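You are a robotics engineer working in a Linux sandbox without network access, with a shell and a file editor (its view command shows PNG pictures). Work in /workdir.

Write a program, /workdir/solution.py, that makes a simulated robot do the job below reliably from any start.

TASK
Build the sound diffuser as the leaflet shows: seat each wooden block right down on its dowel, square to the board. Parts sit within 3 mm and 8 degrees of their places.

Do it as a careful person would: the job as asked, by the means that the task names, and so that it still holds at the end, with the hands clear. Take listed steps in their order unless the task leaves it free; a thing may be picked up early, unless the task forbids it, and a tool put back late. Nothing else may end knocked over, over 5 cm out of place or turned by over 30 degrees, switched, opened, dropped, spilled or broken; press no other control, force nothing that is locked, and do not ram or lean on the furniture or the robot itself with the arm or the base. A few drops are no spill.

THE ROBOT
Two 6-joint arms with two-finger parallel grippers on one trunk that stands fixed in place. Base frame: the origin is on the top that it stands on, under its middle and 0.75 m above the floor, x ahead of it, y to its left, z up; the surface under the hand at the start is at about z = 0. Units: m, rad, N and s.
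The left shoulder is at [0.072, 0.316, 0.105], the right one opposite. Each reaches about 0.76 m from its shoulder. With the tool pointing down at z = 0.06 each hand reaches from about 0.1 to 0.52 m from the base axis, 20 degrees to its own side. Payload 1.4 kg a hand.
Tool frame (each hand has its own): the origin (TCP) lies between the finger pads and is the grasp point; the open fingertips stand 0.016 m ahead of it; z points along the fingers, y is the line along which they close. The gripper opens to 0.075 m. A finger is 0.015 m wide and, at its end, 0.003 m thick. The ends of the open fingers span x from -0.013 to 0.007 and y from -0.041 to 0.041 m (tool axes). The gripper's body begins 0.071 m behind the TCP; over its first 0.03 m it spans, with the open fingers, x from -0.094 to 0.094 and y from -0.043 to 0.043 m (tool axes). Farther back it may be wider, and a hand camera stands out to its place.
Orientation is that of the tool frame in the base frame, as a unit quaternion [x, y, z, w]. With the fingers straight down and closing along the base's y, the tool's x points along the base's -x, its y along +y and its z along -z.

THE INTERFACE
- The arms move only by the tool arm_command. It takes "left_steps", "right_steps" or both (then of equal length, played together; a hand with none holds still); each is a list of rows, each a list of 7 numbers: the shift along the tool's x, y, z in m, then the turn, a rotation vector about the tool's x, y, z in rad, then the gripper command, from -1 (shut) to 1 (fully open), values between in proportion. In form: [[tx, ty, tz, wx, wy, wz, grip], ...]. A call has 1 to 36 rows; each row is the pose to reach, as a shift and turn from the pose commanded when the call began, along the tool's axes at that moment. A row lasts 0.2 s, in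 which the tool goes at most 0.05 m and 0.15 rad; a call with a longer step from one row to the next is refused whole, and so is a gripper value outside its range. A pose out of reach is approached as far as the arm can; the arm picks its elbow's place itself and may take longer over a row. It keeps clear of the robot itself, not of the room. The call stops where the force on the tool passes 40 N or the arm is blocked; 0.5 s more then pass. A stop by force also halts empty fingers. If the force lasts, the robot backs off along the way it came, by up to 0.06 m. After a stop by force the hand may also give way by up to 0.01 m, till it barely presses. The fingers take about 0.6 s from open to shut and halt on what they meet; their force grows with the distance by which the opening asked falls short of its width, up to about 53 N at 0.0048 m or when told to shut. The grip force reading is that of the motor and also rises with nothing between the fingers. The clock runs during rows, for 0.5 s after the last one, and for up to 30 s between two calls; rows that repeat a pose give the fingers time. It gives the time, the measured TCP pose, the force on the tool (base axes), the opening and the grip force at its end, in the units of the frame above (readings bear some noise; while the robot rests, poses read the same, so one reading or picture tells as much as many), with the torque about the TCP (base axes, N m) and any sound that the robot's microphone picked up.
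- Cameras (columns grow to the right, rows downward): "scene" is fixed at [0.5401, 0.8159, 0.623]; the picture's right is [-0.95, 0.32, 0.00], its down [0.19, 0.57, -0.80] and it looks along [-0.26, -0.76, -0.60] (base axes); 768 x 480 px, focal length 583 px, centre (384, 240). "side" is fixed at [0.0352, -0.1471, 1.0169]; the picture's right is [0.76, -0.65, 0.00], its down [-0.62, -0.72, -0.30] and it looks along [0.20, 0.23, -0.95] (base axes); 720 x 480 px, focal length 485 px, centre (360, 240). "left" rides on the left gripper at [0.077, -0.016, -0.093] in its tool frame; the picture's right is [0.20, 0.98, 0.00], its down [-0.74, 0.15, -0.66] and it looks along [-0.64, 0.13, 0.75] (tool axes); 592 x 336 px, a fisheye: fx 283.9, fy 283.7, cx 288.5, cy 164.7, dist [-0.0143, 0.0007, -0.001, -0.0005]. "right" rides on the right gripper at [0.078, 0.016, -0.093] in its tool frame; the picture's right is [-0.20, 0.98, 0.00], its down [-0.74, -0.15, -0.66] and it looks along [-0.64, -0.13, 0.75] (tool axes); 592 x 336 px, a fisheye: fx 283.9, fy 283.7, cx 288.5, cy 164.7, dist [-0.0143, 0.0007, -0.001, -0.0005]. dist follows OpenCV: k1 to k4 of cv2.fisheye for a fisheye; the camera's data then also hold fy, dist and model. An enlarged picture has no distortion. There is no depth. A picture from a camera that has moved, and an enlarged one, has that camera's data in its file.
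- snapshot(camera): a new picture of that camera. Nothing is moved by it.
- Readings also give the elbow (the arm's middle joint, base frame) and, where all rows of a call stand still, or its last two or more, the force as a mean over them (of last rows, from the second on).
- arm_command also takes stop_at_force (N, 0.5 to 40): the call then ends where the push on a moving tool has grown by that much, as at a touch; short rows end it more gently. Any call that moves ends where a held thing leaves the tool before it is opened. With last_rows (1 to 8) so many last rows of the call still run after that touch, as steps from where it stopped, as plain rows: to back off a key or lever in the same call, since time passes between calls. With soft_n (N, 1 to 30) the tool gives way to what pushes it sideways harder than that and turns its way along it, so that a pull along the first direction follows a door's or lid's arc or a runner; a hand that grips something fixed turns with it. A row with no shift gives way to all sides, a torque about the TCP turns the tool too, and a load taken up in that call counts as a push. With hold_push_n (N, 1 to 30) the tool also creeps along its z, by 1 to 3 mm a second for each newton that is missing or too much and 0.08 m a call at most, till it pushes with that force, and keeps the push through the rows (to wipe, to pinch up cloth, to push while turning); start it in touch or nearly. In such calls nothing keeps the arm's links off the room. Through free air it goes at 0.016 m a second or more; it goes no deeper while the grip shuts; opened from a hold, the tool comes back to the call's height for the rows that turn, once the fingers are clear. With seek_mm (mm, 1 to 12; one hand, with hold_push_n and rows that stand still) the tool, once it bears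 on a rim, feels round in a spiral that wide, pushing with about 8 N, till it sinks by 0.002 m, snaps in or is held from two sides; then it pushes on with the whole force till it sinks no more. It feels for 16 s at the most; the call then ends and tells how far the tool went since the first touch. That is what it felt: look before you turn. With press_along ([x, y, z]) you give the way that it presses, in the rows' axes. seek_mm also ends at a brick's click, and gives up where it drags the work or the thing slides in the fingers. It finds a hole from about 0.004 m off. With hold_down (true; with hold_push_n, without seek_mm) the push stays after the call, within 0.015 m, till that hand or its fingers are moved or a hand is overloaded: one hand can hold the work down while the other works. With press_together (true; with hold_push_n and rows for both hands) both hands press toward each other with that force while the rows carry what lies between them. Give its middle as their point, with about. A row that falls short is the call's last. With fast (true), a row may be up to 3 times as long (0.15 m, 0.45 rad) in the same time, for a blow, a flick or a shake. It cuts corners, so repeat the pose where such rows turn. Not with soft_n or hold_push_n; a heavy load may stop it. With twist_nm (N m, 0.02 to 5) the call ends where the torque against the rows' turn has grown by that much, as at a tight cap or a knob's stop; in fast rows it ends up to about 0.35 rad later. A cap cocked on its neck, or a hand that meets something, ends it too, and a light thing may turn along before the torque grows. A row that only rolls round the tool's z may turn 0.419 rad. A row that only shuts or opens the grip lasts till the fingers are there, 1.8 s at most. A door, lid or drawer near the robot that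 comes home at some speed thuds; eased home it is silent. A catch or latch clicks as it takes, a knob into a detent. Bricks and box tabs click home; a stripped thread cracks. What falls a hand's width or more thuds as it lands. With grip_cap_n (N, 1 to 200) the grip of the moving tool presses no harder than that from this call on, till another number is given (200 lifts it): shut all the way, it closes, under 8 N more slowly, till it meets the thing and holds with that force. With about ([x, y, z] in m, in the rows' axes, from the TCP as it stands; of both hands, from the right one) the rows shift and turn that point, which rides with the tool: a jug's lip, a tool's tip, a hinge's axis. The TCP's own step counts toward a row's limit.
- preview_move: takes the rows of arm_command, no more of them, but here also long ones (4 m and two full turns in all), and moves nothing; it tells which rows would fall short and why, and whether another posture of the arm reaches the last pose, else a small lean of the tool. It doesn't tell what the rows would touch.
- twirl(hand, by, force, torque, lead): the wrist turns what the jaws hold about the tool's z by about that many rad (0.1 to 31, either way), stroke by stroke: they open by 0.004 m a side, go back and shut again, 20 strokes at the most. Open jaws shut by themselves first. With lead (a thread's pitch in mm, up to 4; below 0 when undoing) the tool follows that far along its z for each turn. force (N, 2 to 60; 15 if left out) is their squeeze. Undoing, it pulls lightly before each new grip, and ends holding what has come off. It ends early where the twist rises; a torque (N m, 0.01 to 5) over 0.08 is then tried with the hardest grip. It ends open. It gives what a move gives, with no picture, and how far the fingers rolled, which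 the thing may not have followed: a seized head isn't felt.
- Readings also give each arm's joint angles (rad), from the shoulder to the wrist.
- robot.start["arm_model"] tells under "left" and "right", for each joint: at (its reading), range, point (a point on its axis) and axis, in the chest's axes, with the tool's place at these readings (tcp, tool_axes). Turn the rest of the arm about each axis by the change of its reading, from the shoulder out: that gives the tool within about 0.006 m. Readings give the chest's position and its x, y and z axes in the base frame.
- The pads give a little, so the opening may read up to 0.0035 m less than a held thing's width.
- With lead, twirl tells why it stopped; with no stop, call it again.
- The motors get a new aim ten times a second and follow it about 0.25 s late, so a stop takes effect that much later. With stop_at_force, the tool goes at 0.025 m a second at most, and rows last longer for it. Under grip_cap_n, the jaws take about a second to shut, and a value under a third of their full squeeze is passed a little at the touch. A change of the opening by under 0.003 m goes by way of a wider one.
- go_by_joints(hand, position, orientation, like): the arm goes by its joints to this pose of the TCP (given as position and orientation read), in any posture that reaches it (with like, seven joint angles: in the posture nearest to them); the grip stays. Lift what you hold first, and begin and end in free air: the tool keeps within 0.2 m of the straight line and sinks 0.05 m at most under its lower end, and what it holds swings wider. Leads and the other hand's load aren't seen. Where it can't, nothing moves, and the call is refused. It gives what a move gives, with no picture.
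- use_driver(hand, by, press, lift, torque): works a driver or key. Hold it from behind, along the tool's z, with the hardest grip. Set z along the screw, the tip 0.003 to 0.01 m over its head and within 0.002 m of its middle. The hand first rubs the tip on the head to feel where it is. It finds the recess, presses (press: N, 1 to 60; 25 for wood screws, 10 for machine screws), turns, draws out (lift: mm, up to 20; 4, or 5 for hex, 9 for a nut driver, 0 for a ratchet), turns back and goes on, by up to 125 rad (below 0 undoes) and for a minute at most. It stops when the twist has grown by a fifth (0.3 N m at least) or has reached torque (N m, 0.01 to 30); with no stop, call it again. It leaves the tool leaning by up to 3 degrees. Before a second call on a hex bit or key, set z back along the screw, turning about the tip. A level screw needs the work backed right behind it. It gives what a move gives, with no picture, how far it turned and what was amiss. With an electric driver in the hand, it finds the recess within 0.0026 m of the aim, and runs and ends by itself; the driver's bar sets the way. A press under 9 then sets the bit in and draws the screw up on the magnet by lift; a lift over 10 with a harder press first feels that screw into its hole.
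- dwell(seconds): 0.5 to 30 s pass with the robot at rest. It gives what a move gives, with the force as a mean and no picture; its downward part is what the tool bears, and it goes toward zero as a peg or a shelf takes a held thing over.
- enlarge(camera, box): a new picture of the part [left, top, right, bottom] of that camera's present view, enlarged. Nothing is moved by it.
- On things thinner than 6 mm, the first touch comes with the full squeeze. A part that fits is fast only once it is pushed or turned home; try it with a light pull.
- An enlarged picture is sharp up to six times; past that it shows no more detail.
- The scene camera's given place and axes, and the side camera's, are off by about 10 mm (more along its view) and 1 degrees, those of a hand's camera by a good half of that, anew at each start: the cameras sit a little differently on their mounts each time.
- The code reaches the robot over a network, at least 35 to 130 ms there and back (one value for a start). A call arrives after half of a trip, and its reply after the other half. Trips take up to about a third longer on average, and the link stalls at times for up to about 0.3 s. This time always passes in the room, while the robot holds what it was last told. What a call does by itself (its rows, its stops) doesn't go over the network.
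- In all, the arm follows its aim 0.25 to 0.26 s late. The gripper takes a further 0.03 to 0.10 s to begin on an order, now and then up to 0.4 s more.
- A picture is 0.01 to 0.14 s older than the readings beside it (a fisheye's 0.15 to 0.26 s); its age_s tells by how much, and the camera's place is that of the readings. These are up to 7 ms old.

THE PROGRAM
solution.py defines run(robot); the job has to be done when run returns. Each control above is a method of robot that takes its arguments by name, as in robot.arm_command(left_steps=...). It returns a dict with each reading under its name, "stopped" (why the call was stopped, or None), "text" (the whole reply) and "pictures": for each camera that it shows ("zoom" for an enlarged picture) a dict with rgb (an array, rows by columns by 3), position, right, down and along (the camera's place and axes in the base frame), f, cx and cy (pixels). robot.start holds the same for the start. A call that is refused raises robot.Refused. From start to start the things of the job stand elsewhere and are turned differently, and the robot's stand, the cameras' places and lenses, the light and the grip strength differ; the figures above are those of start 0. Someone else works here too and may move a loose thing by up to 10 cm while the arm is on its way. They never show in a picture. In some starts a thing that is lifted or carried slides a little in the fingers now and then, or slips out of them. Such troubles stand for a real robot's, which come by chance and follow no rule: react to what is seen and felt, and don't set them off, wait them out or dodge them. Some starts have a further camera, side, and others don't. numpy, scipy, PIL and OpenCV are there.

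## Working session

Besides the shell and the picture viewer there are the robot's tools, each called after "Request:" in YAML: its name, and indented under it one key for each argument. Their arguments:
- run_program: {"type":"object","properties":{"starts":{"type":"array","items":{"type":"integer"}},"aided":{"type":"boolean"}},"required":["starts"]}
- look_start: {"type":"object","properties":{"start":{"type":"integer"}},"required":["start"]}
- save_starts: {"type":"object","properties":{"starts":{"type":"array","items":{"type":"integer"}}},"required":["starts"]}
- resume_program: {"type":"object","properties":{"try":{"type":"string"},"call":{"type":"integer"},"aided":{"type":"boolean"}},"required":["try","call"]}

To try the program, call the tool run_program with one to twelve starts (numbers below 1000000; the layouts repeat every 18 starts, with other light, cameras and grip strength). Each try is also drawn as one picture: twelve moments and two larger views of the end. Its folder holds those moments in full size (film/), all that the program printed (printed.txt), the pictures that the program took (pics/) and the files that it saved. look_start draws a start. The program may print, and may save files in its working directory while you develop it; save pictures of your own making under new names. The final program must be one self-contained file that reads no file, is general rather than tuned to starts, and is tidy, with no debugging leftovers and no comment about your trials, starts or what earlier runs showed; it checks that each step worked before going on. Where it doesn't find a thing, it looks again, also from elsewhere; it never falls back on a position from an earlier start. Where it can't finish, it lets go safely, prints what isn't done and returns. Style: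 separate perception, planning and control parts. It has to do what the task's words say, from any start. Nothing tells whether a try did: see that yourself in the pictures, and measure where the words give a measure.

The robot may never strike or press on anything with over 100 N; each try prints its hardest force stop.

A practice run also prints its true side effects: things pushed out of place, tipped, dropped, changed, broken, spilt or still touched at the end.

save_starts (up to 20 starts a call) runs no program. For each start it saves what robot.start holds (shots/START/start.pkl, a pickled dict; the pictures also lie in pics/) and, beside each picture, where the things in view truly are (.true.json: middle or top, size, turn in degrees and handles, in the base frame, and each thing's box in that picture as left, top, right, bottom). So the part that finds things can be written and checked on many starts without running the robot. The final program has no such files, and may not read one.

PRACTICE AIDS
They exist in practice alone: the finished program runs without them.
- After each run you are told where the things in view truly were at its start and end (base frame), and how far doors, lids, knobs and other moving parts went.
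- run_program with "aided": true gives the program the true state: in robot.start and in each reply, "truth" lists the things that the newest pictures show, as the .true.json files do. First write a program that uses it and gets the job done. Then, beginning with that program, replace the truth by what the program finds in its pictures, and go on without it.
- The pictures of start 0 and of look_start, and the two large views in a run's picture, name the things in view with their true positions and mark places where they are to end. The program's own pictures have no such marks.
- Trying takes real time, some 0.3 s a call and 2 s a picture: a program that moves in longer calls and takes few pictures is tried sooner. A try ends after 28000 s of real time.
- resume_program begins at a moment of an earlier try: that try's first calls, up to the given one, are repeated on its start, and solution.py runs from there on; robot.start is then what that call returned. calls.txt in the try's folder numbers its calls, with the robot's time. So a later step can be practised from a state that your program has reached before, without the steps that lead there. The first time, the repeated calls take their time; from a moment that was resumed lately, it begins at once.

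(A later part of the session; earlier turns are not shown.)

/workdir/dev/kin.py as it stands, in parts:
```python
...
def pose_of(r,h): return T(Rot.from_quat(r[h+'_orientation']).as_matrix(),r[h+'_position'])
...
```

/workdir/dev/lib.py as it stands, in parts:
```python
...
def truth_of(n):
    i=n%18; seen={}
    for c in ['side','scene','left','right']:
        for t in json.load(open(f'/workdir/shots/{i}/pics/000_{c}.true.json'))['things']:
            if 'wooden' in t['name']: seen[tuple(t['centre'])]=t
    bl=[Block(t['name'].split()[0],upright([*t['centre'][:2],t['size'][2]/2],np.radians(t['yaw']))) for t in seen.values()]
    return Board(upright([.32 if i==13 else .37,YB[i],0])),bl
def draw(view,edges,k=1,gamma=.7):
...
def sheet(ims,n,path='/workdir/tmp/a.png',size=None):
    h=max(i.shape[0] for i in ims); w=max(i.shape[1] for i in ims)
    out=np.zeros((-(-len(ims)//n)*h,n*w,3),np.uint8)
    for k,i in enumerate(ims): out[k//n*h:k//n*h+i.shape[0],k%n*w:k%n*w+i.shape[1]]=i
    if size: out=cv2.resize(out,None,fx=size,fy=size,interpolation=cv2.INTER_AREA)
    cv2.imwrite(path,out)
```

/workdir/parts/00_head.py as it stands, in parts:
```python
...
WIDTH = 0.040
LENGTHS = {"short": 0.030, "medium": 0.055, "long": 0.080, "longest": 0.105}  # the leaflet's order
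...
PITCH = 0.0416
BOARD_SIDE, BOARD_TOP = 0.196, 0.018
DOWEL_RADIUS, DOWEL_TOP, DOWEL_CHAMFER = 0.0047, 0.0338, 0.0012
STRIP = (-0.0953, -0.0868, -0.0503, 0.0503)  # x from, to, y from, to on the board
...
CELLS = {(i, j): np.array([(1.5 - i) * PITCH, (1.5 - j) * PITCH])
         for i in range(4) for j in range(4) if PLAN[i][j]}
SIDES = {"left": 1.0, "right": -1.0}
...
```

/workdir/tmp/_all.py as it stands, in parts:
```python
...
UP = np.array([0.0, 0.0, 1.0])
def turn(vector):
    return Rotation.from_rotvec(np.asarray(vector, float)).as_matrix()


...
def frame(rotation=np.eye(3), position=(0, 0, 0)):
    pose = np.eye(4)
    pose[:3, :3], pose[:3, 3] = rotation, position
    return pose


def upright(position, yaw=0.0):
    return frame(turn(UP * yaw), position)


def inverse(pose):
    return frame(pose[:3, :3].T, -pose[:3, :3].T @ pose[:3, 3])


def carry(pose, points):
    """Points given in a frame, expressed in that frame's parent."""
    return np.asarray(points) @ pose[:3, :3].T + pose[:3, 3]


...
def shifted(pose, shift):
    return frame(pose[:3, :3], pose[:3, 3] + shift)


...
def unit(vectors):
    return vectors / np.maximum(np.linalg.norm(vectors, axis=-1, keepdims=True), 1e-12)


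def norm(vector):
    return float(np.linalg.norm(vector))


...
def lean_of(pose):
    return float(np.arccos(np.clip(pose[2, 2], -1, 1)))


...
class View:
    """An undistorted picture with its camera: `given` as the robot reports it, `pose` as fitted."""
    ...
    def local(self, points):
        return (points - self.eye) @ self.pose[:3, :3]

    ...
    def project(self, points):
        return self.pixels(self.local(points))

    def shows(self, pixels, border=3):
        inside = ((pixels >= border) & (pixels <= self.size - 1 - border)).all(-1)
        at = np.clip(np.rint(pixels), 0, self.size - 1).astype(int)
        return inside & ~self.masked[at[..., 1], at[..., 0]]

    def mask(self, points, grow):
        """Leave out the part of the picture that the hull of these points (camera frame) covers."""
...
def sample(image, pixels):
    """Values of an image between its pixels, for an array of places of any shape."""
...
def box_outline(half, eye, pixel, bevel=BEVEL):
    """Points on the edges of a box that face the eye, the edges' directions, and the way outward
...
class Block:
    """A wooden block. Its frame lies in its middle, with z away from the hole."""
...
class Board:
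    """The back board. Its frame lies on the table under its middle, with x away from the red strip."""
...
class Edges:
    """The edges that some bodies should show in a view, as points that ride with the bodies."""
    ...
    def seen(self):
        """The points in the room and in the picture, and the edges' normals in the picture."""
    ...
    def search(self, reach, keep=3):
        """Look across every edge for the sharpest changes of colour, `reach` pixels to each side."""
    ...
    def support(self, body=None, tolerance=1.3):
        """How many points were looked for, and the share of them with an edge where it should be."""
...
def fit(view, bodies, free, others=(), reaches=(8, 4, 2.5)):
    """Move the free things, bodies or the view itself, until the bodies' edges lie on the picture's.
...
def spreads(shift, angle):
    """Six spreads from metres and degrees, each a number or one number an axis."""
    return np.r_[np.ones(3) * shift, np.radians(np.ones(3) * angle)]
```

View /workdir/tmp/a.png

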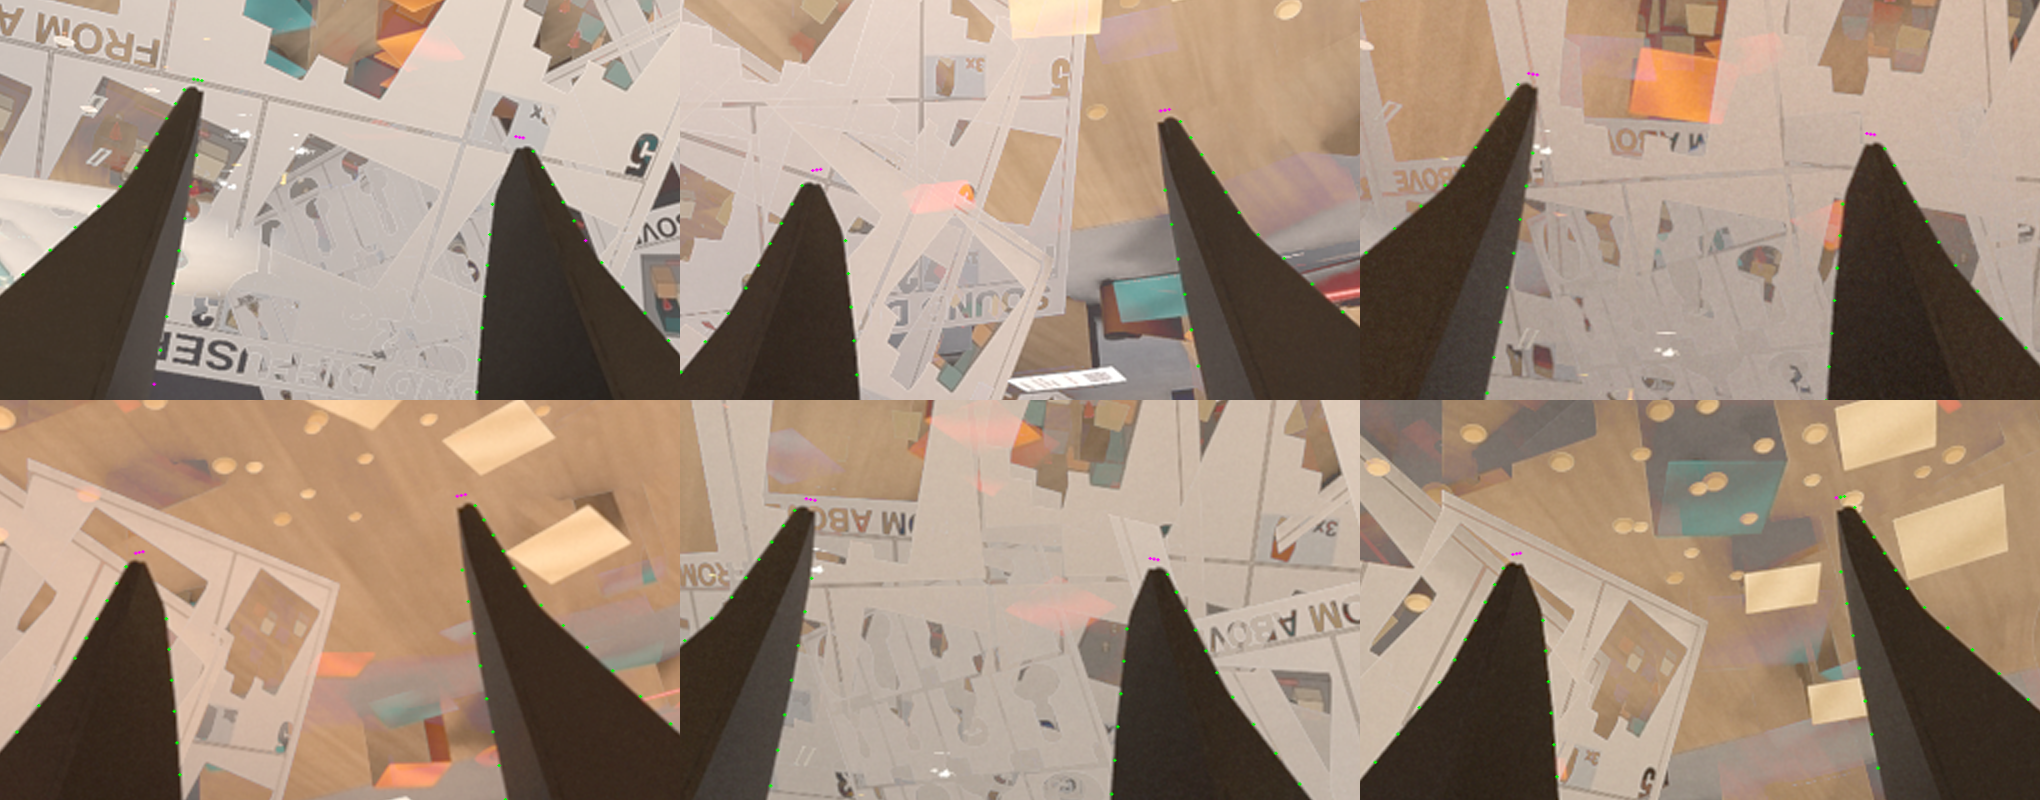

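```bash
cd /workdir; sed -i 's/0.0047, 0.0338, 0.0012/0.0048, 0.0337, 0.0012/' parts/00_head.py
cat > parts/30_finding.py <<'E'

# ======================================================================================
# Perception: finding the board, the blocks and the fingers
# ======================================================================================

# Brightness, red over green and green over blue, as logarithms and against the bare table:
# the usual value and its spread.
COLOURS = {"table": ((-0.05, 0.00, 0.00), (0.16, 0.030, 0.045)),
           "shade": ((-0.55, 0.02, 0.02), (0.28, 0.045, 0.060)),
           "board": ((-0.35, -0.16, -0.26), (0.28, 0.030, 0.040)),
           "strip": ((-0.25, 0.81, -0.15), (0.30, 0.150, 0.060)),
           "short top": ((0.42, -0.08, -0.02), (0.15, 0.050, 0.055)),
           "short side": ((-0.72, 0.07, 0.16), (0.28, 0.040, 0.080)),
           "medium top": ((-0.10, 0.32, 0.47), (0.20, 0.065, 0.160)),
           "medium side": ((-1.15, 0.47, 0.74), (0.33, 0.070, 0.180)),
           "long top": ((-0.25, -0.63, -0.24), (0.30, 0.120, 0.045)),
           "long side": ((-1.25, -0.55, -0.14), (0.30, 0.140, 0.080)),
           "longest top": ((-0.55, 0.14, -0.04), (0.20, 0.050, 0.050)),
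           "longest side": ((-1.55, 0.27, 0.14), (0.28, 0.060, 0.085))}
WORK_AREA = (-0.04, 0.68, -0.66, 0.70)
STANDING = spreads([0.01, 0.01, 1e-5], [1e-3, 1e-3, 10])


def table_grid(step, area=WORK_AREA):
    x, y = np.meshgrid(np.arange(area[0], area[1], step), np.arange(area[2], area[3], step), indexing="ij")
    return np.stack([x, y, np.zeros_like(x)], -1)


def tones(view):
    logs = np.log(cv2.GaussianBlur(view.rgb, (0, 0), 0.8) + 4)
    return np.dstack([logs.mean(2), logs[..., 0] - logs[..., 1], logs[..., 1] - logs[..., 2]])


def table_tone(views):
    """The colour of the bare table to one camera."""
    found = [np.array([[4.7, 0.27, 0.3]])]
    for view in views:
        pixels = view.project(table_grid(0.01, (0.06, 0.48, -0.36, 0.40)))
        values = sample(tones(view), pixels[view.shows(pixels)])
        found.append(values[(np.abs(values - [4.8, 0.27, 0.33]) < [0.9, 0.17, 0.22]).all(1)])
    return np.median(np.vstack(found), axis=0)


def classify(view, table):
    """Give the view, for every material, a picture of how likely each pixel shows it."""
    values = (tones(view) - table).astype(np.float32)
    odds = {}
    for name, (usual, spread) in COLOURS.items():
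        distance = (((values - np.float32(usual)) / np.float32(spread)) ** 2).sum(2)
        odds[name] = (1 + distance / 6) ** -4.5 / np.float32(np.prod(spread)) ** 0.5
    total = sum(odds.values()) + 0.03
    view.colours = {name: value / total for name, value in odds.items()}
    for kind in LENGTHS:
        view.colours[kind] = view.colours[kind + " top"] + view.colours[kind + " side"]
    view.colours["table"] = view.colours["table"] + view.colours["shade"]


def likelihood(view, material, points):
    pixels = view.project(points)
    return sample(view.colours[material], pixels) * view.shows(pixels, 0)


def align(view, bodies, span, others=()):
    """Turn the view by up to `span` radians to where most of the bodies' edges meet the picture's."""
    logs = np.log(view.smooth + 15)
    gx, gy = cv2.Sobel(logs, -1, 1, 0) / 8, cv2.Sobel(logs, -1, 0, 1) / 8
    doubled = np.dstack([(gx * gx - gy * gy).sum(2), (2 * gx * gy).sum(2)])
    size = np.linalg.norm(doubled, axis=2, keepdims=True) + 1e-9
    doubled *= np.minimum(np.sqrt(size), 0.08) / size
    for reach, count in ((span, 17), (span / 5, 9)):
        edges = Edges(view, bodies, others, spacing=10)
        if len(edges.owner) < 10:
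            return
        points, _, normals = edges.seen()
        wanted = np.column_stack([normals[:, 0] ** 2 - normals[:, 1] ** 2, 2 * normals[:, 0] * normals[:, 1]])
        angles = np.linspace(-reach, reach, count)
        field = cv2.GaussianBlur(doubled, (0, 0), max(1.0, 0.6 * view.f * (angles[1] - angles[0])))
        turns = turn(list(itertools.product(angles, angles, angles[::2])))
        scores = [(sample(field, view.pixels(view.local(points) @ some)) * wanted).sum((1, 2))
                  for some in np.array_split(turns, 6)]
        view.pose = view.pose @ frame(turns[np.concatenate(scores).argmax()])


def find_board(view):
    """The board's pose by this view's own camera data, and how sure that is; or None."""
    places = table_grid(0.006, (0.15, 0.58, -0.42, 0.45)).reshape(-1, 1, 3)
    ticks = np.arange(-2, 3) * PITCH
    ring = [[*xy, 0] for t in (-0.09, 0.09) for s in (-0.12, 0.12) for xy in ((s, t), (t, s))]
    marks = (("board", 1.0, [[x, y, BOARD_TOP] for x in ticks for y in ticks]),
             ("board", -0.5, ring),
             ("strip", 0.3, [[STRIP[0] + 0.004, y, BOARD_TOP] for y in ticks[1:4]]),
             ("short top", 0.3, [[*xy, DOWEL_TOP] for xy in CELLS.values()]))
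    scores = sum(weight * likelihood(view, material, places + points).mean(1) for material, weight, points in marks)
    for _ in range(3):
        place = places[scores.argmax()]
        if scores.max() < 0.25:
            break
        scores[np.linalg.norm(places - place, axis=2)[:, 0] < 0.03] = 0
        for yaw in (0.0, -0.2, 0.2):
            board = Board(upright(place[0], yaw))
            view.pose = view.given.copy()
            align(view, [board], 0.012 / norm(view.eye - place))
            edges = fit(view, [board], {board: spreads(0.02, 5)}, reaches=(12, 8, 6, 4, 2.5))
            board.pose, view.pose = view.given @ inverse(view.pose) @ board.pose, view.given.copy()
            count, share = edges.support()
            if count > 0.6 * edges.total[0] and share > 0.72 and lean_of(board.pose) < 0.17:
                return board.pose, share * count / edges.total[0]
    return None


def colour_share(view, block, others):
    """How much of the block's faces shows its colour, over the points that nothing hides."""
    eye = carry(inverse(block.pose), view.eye)
    points, weights = [], []
    for axis, sign in itertools.product(range(3), (-1, 1)):
        facing = (sign * eye[axis] - block.half[axis]) / norm(eye)
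        if facing > 0:
            face = np.array(list(itertools.product([sign], *[(-0.7, -0.25, 0.25, 0.7)] * 2)))
            points.append(np.roll(face, axis, axis=1) * block.half)
            weights.append(np.full(16, facing))
    if not points:
        return 0.0
    points, weights = carry(block.pose, np.vstack(points)), np.concatenate(weights)
    weights *= view.shows(view.project(points))
    for other in others:
        weights *= ~other.hides(view.eye, points)
    return float(likelihood(view, block.kind, points) @ weights / max(weights.sum(), 1e-6))


def outline_contrast(view, half, rotation, places):
    """For a box at each of many places: how much the colour changes across its edges."""
    eye = (view.eye - places.mean(0)) @ rotation
    points, tangents, _ = box_outline(half, eye, 0.014 / norm(eye)) @ rotation.T
    across = 0.003 * unit(np.cross(tangents, points + places.mean(0) - view.eye))
    sides = [view.project(places[:, None] + points + sign * across) for sign in (-1, 1)]
    change = np.log((sample(view.smooth, sides[0]) + 12) / (sample(view.smooth, sides[1]) + 12))
    return (np.minimum(np.linalg.norm(change, axis=2), 0.45) * view.shows(sides[0])).mean(1) / 0.45


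def block_guesses(view, kind, known, lying):
    """Likely poses of a block of this kind on the table that the known bodies leave unexplained."""
    shape = Block(kind, frame(turn([0, np.pi / 2 * lying, 0])))
    extent = np.abs(shape.pose[:3, :3]) @ shape.half
    places = table_grid(0.004).reshape(-1, 3) + UP * extent[2]
    places = places[likelihood(view, kind, places + UP * extent[2]) > 0.3]
    places = places[np.linalg.norm(places - view.eye, axis=1) < 0.003 * view.f]
    for body in known:
        places = places[~body.hides(view.eye, places + UP * extent[2], 0.001)]
    probes = np.array([[x, y, extent[2]] for x in (-0.011, 0.011) for y in (-0.011, 0.011)] + [[0, 0, 0]])
    colour = likelihood(view, kind, places[:, None] + probes).mean(1)
    places, colour = places[colour > 0.4], colour[colour > 0.4]
    guesses = []
    tiles = np.floor(places[:, :2] / 0.05) @ [1000, 1]
    for tile in np.unique(tiles):
        here = tiles == tile
        for yaw in np.radians(np.arange(0, 180 if lying else 90, 9)):
            rotation = turn(UP * yaw) @ shape.pose[:3, :3]
            scores = outline_contrast(view, shape.half, rotation, places[here]) * np.sqrt(colour[here])
            guesses.append((scores.max(), frame(rotation, places[here][scores.argmax()])))
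    return [(score, Block(kind, pose)) for score, pose in guesses if score > 0.33]


def evidence(view, block, others):
    """The share of the block's outline in sight, the share of that which is there, and its colour share."""
    edges = Edges(view, [block], others, spacing=4)
    if len(edges.owner) < 12:
        return 0.0, 0.0, 0.0
    edges.search(3)
    count, share = edges.support(tolerance=1.5)
    return count / edges.total[0], share, colour_share(view, block, others)


def find_blocks(view, known, kinds=tuple(LENGTHS), lying=False):
    """The blocks on the table that a located view shows besides the known bodies."""
    guesses = sorted((guess for kind in kinds for guess in block_guesses(view, kind, known, lying)),
                     key=lambda guess: -guess[0])
    found, tried = [], []
    for _, block in guesses:
        others = list(known) + found
        place = block.pose[:3, 3].copy()
        if (sum(kind == block.kind and norm(place - at) < 0.015 for kind, at in tried) >= 2
                or any(body.hides(view.eye, place[None] * [1, 1, 2], -0.002)[0] for body in others)):
            continue
        tried.append((block.kind, place))
        size = view.f * WIDTH / norm(place - view.eye)
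        fit(view, [block], {block: STANDING}, others, (np.clip(size / 8, 3, 14), np.clip(size / 16, 3, 7), 2.5))
        in_sight, share, colour = evidence(view, block, others)
        if in_sight > 0.55 and share > 0.7 and colour > 0.5 and not any(overlap(block, body) for body in others):
            found.append(block)
    return found


def box_distance(pose, half, points):
    """How far points lie outside a box; negative inside."""
    beyond = np.abs((points - pose[:3, 3]) @ pose[:3, :3]) - half
    return np.linalg.norm(np.maximum(beyond, 0), axis=-1) + np.minimum(beyond.max(-1), 0)


def box_skin(half):
    """Points on a box's edges and faces."""
    counts = [int(np.ceil(size / 0.0101)) + 1 for size in half]
    points = np.array(list(itertools.product(*[np.linspace(-1, 1, count) for count in counts])))
    return points[np.abs(points).max(1) > 0.999] * half


def overlap(block, body):
    return box_distance(body.pose, body.half, carry(block.pose, box_skin(block.half * 0.8))).min() < 0


class Fingers:
    """The outline of the two fingers as their hand's camera sees them, in the tool frame."""

    # x, y beyond half the opening, z
    OUTER = np.array([[0.0057, 0.0029, 0.0153], [0.0057, 0.0074, -0.0112], [0.0057, 0.0188, -0.0392]])
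    INNER = np.array([[-0.0043, -0.0001, 0.0143], [-0.0333, 0.0008, -0.0192]])
    END = np.array([[0.0046, 0.0005, 0.0157], [0.0046, 0.0025, 0.0157]])
    ROOT = np.array([[0.0057, 0.033, -0.072], [0.0057, 0.002, -0.072], [-0.09, 0.033, -0.072], [-0.09, 0.002, -0.072]])

    def __init__(self, opening):
        self.opening, self.pose = opening, np.eye(4)

    def on_side(self, points, side):
        return (points + [0, self.opening / 2, 0]) * [1, side, 1]

    def outline(self, eye, pixel):
        lines = ((self.OUTER[:2], 7), (self.OUTER[1:], 7), (self.INNER, 9), (self.END, 3))
        parts = []
        for side, (ends, count) in itertools.product((1, -1), lines):
            start, end = self.on_side(ends, side)
            parts += [[start + (end - start) * (k + 0.5) / count, unit(end - start), np.zeros(3)] for k in range(count)]
        return np.array(parts).transpose(1, 0, 2)

    def hides(self, eye, points, grow=0.0):
        return np.zeros(len(points), bool)

    def mask_in(self, view, mount, margin):
        """Leave the gripper out of its own camera's picture."""
        pieces = [self.on_side(np.vstack(rows), side) for side in (1, -1)
                  for rows in ((self.OUTER[:2], self.INNER, self.END), (self.OUTER[1:], self.INNER[1:], self.ROOT))]
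        pieces.append(np.array(list(itertools.product((0.02, -0.1), (-0.06, 0.06), (-0.071, -0.16)))))
        for piece in pieces:
            view.mask(carry(inverse(mount), piece), margin * view.f / 0.11)


def find_mount(pictures, mount, opening):
    """The hand camera's true place in the tool frame, from pictures of the same part of its view; or None.

    The fingers are the only dark thing that stays put, so the brightest of the pictures shows them best.
    """
    view = View({**pictures[0], "rgb": np.max([picture["rgb"] for picture in pictures], axis=0)})
    view.pose = mount
    fingers = Fingers(opening)
    points, _, _ = fingers.outline(None, None)
    pixels = view.project(points)
    inward = np.array([pixels[:26].mean(0)] * 26 + [pixels[26:].mean(0)] * 26) - pixels
    normals = unit(view.project(points + 1e-4 * fingers.outline(None, None)[1]) - pixels)[:, ::-1] * [1, -1]
    normals *= np.sign((normals * inward).sum(1))[:, None] * 0.0012 * view.f / 0.11
    steps = np.arange(-0.018, 0.0181, 0.0015)
    shifts = np.array(list(itertools.product(steps, repeat=3)))
    pixels = view.project(points + shifts[:, None])
    brightness = np.log(view.smooth.mean(2) + 10)
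    contrast = np.clip(sample(brightness, pixels - normals) - sample(brightness, pixels + normals), -0.6, 0.6)
    fingers.pose = upright(shifts[contrast.mean(1).argmax()])
    edges = fit(view, [fingers], {fingers: spreads(0.005, 0.01)}, reaches=(4, 2.5))
    return shifted(mount, -fingers.pose[:3, 3]) if edges.support()[1] > 0.75 else None

E
cat > tmp/det.py <<'E'
import sys; sys.path.insert(0,'dev')
from lib import *
import kin
ims=[]
tb=0;td=0;cnt=0
for n in (2,21,40,59,78,105):
    s,log=pickle.load(open(f'runs/006_start{n}/log.pkl','rb'))
    board,blocks=truth_of(n); mount={}
    for h in SIDES:
        m0=inverse(kin.pose_of(s,h))@View(s['pictures'][h]).given
        ms=[l for l in log if l['cam']==h and l['tag']=='mid']
        mount[h]=find_mount([l['pic'] for l in ms[:3]],m0,.0525)
        print(n,h,None if mount[h] is None else (mount[h]-m0)[:3,3]*1000,end=' | ')
        if mount[h] is None: mount[h]=m0
    print()
    L=log[:4]+log[4::3]; tone={c:table_tone([View(l['pic']) for l in L if l['cam']==c]) for c in {l['cam'] for l in L}}
    out=[]
    for l in L:
        v=View(l['pic']); classify(v,tone[l['cam']])
        if l['cam'] in SIDES: Fingers(.0525).mask_in(v,mount[l['cam']],.002)
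        t=time.time(); r=find_board(v); tb+=time.time()-t; cnt+=1
        if r is None:
            e=Edges(v,[board]); out.append(f"{l['cam'][:2]}:--({len(e.owner)/e.total[0]:.1f})"); continue
        v.pose=board.pose@inverse(r[0])@v.given
        t=time.time(); F=find_blocks(v,[board]); td+=time.time()-t
        err=[min(norm(f.pose[:3,3]-b.pose[:3,3]) for b in blocks if b.kind==f.kind)*1000 for f in F]
        vis=sum(evidence(v,b,[o for o in blocks if o is not b])[0]>.8 and norm(b.pose[:3,3]-v.eye)<.003*v.f for b in blocks)
        out.append(f"{l['cam'][:2]}:{len(F)}/{vis} e{max(err+[0]):.0f}")
        if len(F)<vis or max(err+[0])>8:
            e=Edges(v,F+[board]); im=draw(v,e); im[v.masked]//=2; ims.append(im)
    print('   ',' '.join(out))
print(tb/cnt,td/cnt,len(ims))
if ims: sheet(ims[:6],3,size=.8)
E
python3 tmp/det.py
```

```text
2 left [-3.216 -5.86  -3.128] | 2 right [-3.035  0.936  6.984] | 
    sc:--(1.0) sc:--(1.0) si:14/13 e359 si:3/2 e1 le:6/4 e1 le:7/5 e3 le:5/5 e2 le:--(0.7) le:6/3 e6 le:5/4 e3 le:5/5 e2 ri:3/3 e1 ri:--(0.7) ri:0/0 e0 ri:7/7 e1 ri:4/3 e1 ri:5/2 e7 ri:2/1 e2
21 left [-4.642 -2.509  1.359] | 21 right [ 0.246  3.    -2.567] | 
    sc:13/13 e2 sc:4/2 e1 si:13/13 e1 si:4/4 e1 le:--(0.6) le:5/3 e1 le:4/3 e3 le:4/4 e1 le:4/3 e42 le:4/5 e2 le:4/3 e1 ri:4/3 e5 ri:--(0.5) ri:7/7 e2 ri:6/5 e1 ri:4/3 e1 ri:3/5 e18 ri:5/5 e4
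40 left [-1.905  2.48   5.143] | 40 right [ 0.681  0.137 -2.069] | 
    sc:8/11 e1 sc:3/4 e1 si:14/13 e440 si:4/4 e1 le:--(0.6) le:6/5 e2 le:4/3 e1 le:3/3 e3 le:6/6 e1 le:4/4 e2 le:6/6 e1 ri:5/4 e1 ri:--(0.6) ri:8/8 e1 ri:3/6 e36 ri:7/4 e47 ri:6/6 e2 ri:--(0.6)
59 left [0.108 0.766 2.026] | 59 right [ 4.056  3.125 -5.063] | 
    sc:7/13 e2 sc:2/4 e1 si:13/13 e1 si:5/5 e1 le:5/4 e2 le:5/4 e4 le:8/4 e41 le:5/3 e3 le:5/5 e2 le:6/4 e1 le:5/5 e1 ri:5/4 e40 ri:4/3 e2 ri:7/7 e2 ri:6/5 e41 ri:5/4 e38 ri:5/5 e2 ri:3/1 e1
78 left [ 0.869 -1.483 -9.281] | 78 right [ 6.285  7.395 -9.085] | 
    sc:12/12 e1 sc:6/4 e1 si:15/13 e442 si:3/5 e1 le:6/4 e3 le:4/4 e1 le:5/3 e8 le:3/3 e1 le:6/6 e2 le:6/5 e1 le:4/4 e1 ri:4/3 e5 ri:--(0.6) ri:7/5 e4 ri:5/3 e1 ri:7/4 e46 ri:7/6 e6 ri:3/3 e2
105 left [10.062  1.211 -7.87 ] | 105 right [-0.488 -3.041  6.419] | 
    sc:6/12 e2 sc:4/3 e2 si:13/13 e2 si:4/3 e1 le:5/3 e10 le:4/4 e1 le:8/5 e44 le:4/3 e5 le:2/4 e9 le:6/5 e41 le:4/3 e1 ri:5/4 e2 ri:3/3 e1 ri:5/4 e6 ri:6/6 e2 ri:5/4 e2 ri:6/5 e1 ri:1/1 e1
0.15859008056146126 1.0470371864460133 24
```

```bash
cd /workdir && ls -la . parts dev tmp runs | head -120 && cat parts/00_head.py parts/10_geometry.py
```

```text
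.:
total 40
drwxr-xr-x  9 agent agent 4096 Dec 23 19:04 .
drwxr-xr-x 22 root  root  4096 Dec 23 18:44 ..
drwxr-xr-x  3 agent agent 4096 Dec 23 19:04 dev
drwxr-xr-x  2 agent agent 4096 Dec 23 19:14 parts
drwxr-xr-x  2 agent agent 4096 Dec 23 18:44 pics
drwxr-xr-x 12 agent agent 4096 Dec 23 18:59 runs
drwxr-xr-x 20 agent agent 4096 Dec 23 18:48 shots
-rw-r--r--  1 agent agent 2331 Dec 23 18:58 solution.py
drwxr-xr-x  3 agent agent 4096 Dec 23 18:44 start0
drwxr-xr-x  2 agent agent 4096 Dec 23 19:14 tmp

dev:
total 20
drwxr-xr-x 3 agent agent 4096 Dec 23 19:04 .
drwxr-xr-x 9 agent agent 4096 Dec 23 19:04 ..
drwxr-xr-x 2 agent agent 4096 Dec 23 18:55 __pycache__
-rw-r--r-- 1 agent agent 2630 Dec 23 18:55 kin.py
-rw-r--r-- 1 agent agent 1714 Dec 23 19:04 lib.py

parts:
total 48
drwxr-xr-x 2 agent agent  4096 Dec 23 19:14 .
drwxr-xr-x 9 agent agent  4096 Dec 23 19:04 ..
-rw-r--r-- 1 agent agent  1459 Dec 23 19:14 00_head.py
-rw-r--r-- 1 agent agent  2084 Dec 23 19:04 10_geometry.py
-rw-r--r-- 1 agent agent 13959 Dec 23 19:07 20_edges.py
-rw-r--r-- 1 agent agent 13845 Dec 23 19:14 30_finding.py

runs:
total 48
drwxr-xr-x 12 agent agent 4096 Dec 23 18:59 .
drwxr-xr-x  9 agent agent 4096 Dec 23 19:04 ..
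drwxr-xr-x  3 agent agent 4096 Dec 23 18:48 002_start1
drwxr-xr-x  4 agent agent 4096 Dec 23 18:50 003_start2
drwxr-xr-x  4 agent agent 4096 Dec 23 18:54 004_start2
drwxr-xr-x  4 agent agent 4096 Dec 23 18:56 005_start2
drwxr-xr-x  4 agent agent 4096 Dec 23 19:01 006_start105
drwxr-xr-x  4 agent agent 4096 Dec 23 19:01 006_start2
drwxr-xr-x  4 agent agent 4096 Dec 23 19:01 006_start21
drwxr-xr-x  4 agent agent 4096 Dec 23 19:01 006_start40
drwxr-xr-x  4 agent agent 4096 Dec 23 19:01 006_start59
drwxr-xr-x  4 agent agent 4096 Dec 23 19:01 006_start78

tmp:
total 24368
drwxr-xr-x 2 agent agent    4096 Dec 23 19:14 .
drwxr-xr-x 9 agent agent    4096 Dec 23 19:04 ..
-rw-r--r-- 1 agent agent   31347 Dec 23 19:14 _all.py
-rw-r--r-- 1 agent agent 2096919 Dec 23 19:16 a.png
-rw-r--r-- 1 agent agent 1378871 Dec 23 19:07 b.png
-rw-r--r-- 1 agent agent   46618 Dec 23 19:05 boot.pkl
-rw-r--r-- 1 agent agent    1462 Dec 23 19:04 boot.py
-rw-r--r-- 1 agent agent  842031 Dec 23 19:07 col.pkl
-rw-r--r-- 1 agent agent    3116 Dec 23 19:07 col.py
-rw-r--r-- 1 agent agent    1673 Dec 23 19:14 det.py
-rw-r--r-- 1 agent agent    1233 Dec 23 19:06 err.py
-rw-r--r-- 1 agent agent    2397 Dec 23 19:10 fin.py
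-rw-r--r-- 1 agent agent    1047 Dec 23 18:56 g.py
-rw-r--r-- 1 agent agent    1835 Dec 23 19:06 geo.py
-rw-r--r-- 1 agent agent     956 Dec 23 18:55 k.py
-rw-r--r-- 1 agent agent     809 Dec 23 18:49 m.py
-rw-r--r-- 1 agent agent     838 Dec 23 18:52 m2.py
-rw-r--r-- 1 agent agent     684 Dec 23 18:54 m3.py
-rw-r--r-- 1 agent agent     410 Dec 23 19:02 m4.py
-rw-r--r-- 1 agent agent 3455249 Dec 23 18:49 scene0.png
-rw-r--r-- 1 agent agent 3626089 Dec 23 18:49 scene1.png
-rw-r--r-- 1 agent agent 3455678 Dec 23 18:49 scene2.png
-rw-r--r-- 1 agent agent 3383961 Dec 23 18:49 side0.png
-rw-r--r-- 1 agent agent 3346894 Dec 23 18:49 side1.png
-rw-r--r-- 1 agent agent 3208786 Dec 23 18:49 side2.png
"""Builds the sound diffuser of the leaflet: thirteen wooden blocks, each seated on its dowel.

The parts of this file, in order: what is known beforehand, geometry, perception, planning,
control and the job itself. Lengths are in metres and poses are 4 x 4 matrices. The "room" frame
is the base frame as the cameras see it, tied to the board.
"""
import itertools

import cv2
import numpy as np
from scipy.spatial.transform import Rotation

# ======================================================================================
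# The kit and the robot
# ======================================================================================

WIDTH = 0.040
LENGTHS = {"short": 0.030, "medium": 0.055, "long": 0.080, "longest": 0.105}  # the leaflet's order
PLAN = (("long", "medium", "longest", None),  # the leaflet's view from above, red strip at the bottom
        (None, "short", "long", "longest"),
        ("medium", "longest", "short", "long"),
        ("short", "long", None, "medium"))
PITCH = 0.0416
BOARD_SIDE, BOARD_TOP = 0.196, 0.018
DOWEL_RADIUS, DOWEL_TOP, DOWEL_CHAMFER = 0.0048, 0.0337, 0.0012
STRIP = (-0.0953, -0.0868, -0.0503, 0.0503)  # x from, to, y from, to on the board
BEVEL = 0.0006
CELLS = {(i, j): np.array([(1.5 - i) * PITCH, (1.5 - j) * PITCH])
         for i in range(4) for j in range(4) if PLAN[i][j]}

SIDES = {"left": 1.0, "right": -1.0}
FULL_OPENING = 0.075
TIP = 0.016  # how far the fingertips stand ahead of the TCP


# ======================================================================================
# Geometry
# ======================================================================================

UP = np.array([0.0, 0.0, 1.0])


def turn(vector):
    return Rotation.from_rotvec(np.asarray(vector, float)).as_matrix()


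def turn_of(matrix):
    return Rotation.from_matrix(matrix[..., :3, :3]).as_rotvec()


def frame(rotation=np.eye(3), position=(0, 0, 0)):
    pose = np.eye(4)
    pose[:3, :3], pose[:3, 3] = rotation, position
    return pose


def upright(position, yaw=0.0):
    return frame(turn(UP * yaw), position)


def inverse(pose):
    return frame(pose[:3, :3].T, -pose[:3, :3].T @ pose[:3, 3])


def carry(pose, points):
    """Points given in a frame, expressed in that frame's parent."""
    return np.asarray(points) @ pose[:3, :3].T + pose[:3, 3]


def nudged(pose, twist):
    """The pose shifted, and turned about its own origin, along the parent's axes."""
    return frame(turn(twist[3:]) @ pose[:3, :3], pose[:3, 3] + twist[:3])


def shifted(pose, shift):
    return frame(pose[:3, :3], pose[:3, 3] + shift)


def twist_between(start, end):
    return np.r_[end[:3, 3] - start[:3, 3], turn_of(end[:3, :3] @ start[:3, :3].T)]


def between(start, end, shares):
    """Poses along the straight way from one pose to another."""
    twist = twist_between(start, end)
    shares = np.asarray(shares, float)[:, None]
    poses = np.tile(np.eye(4), (len(shares), 1, 1))
    poses[:, :3, :3] = turn(shares * twist[3:]) @ start[:3, :3]
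    poses[:, :3, 3] = start[:3, 3] + shares * twist[:3]
    return poses


def unit(vectors):
    return vectors / np.maximum(np.linalg.norm(vectors, axis=-1, keepdims=True), 1e-12)


def norm(vector):
    return float(np.linalg.norm(vector))


def yaw_of(pose):
    return float(np.arctan2(pose[1, 0], pose[0, 0]))


def lean_of(pose):
    return float(np.arccos(np.clip(pose[2, 2], -1, 1)))


def off_square(angle):
    """An angle's distance from the nearest quarter turn."""
    return (angle + np.pi / 4) % (np.pi / 2) - np.pi / 4
```

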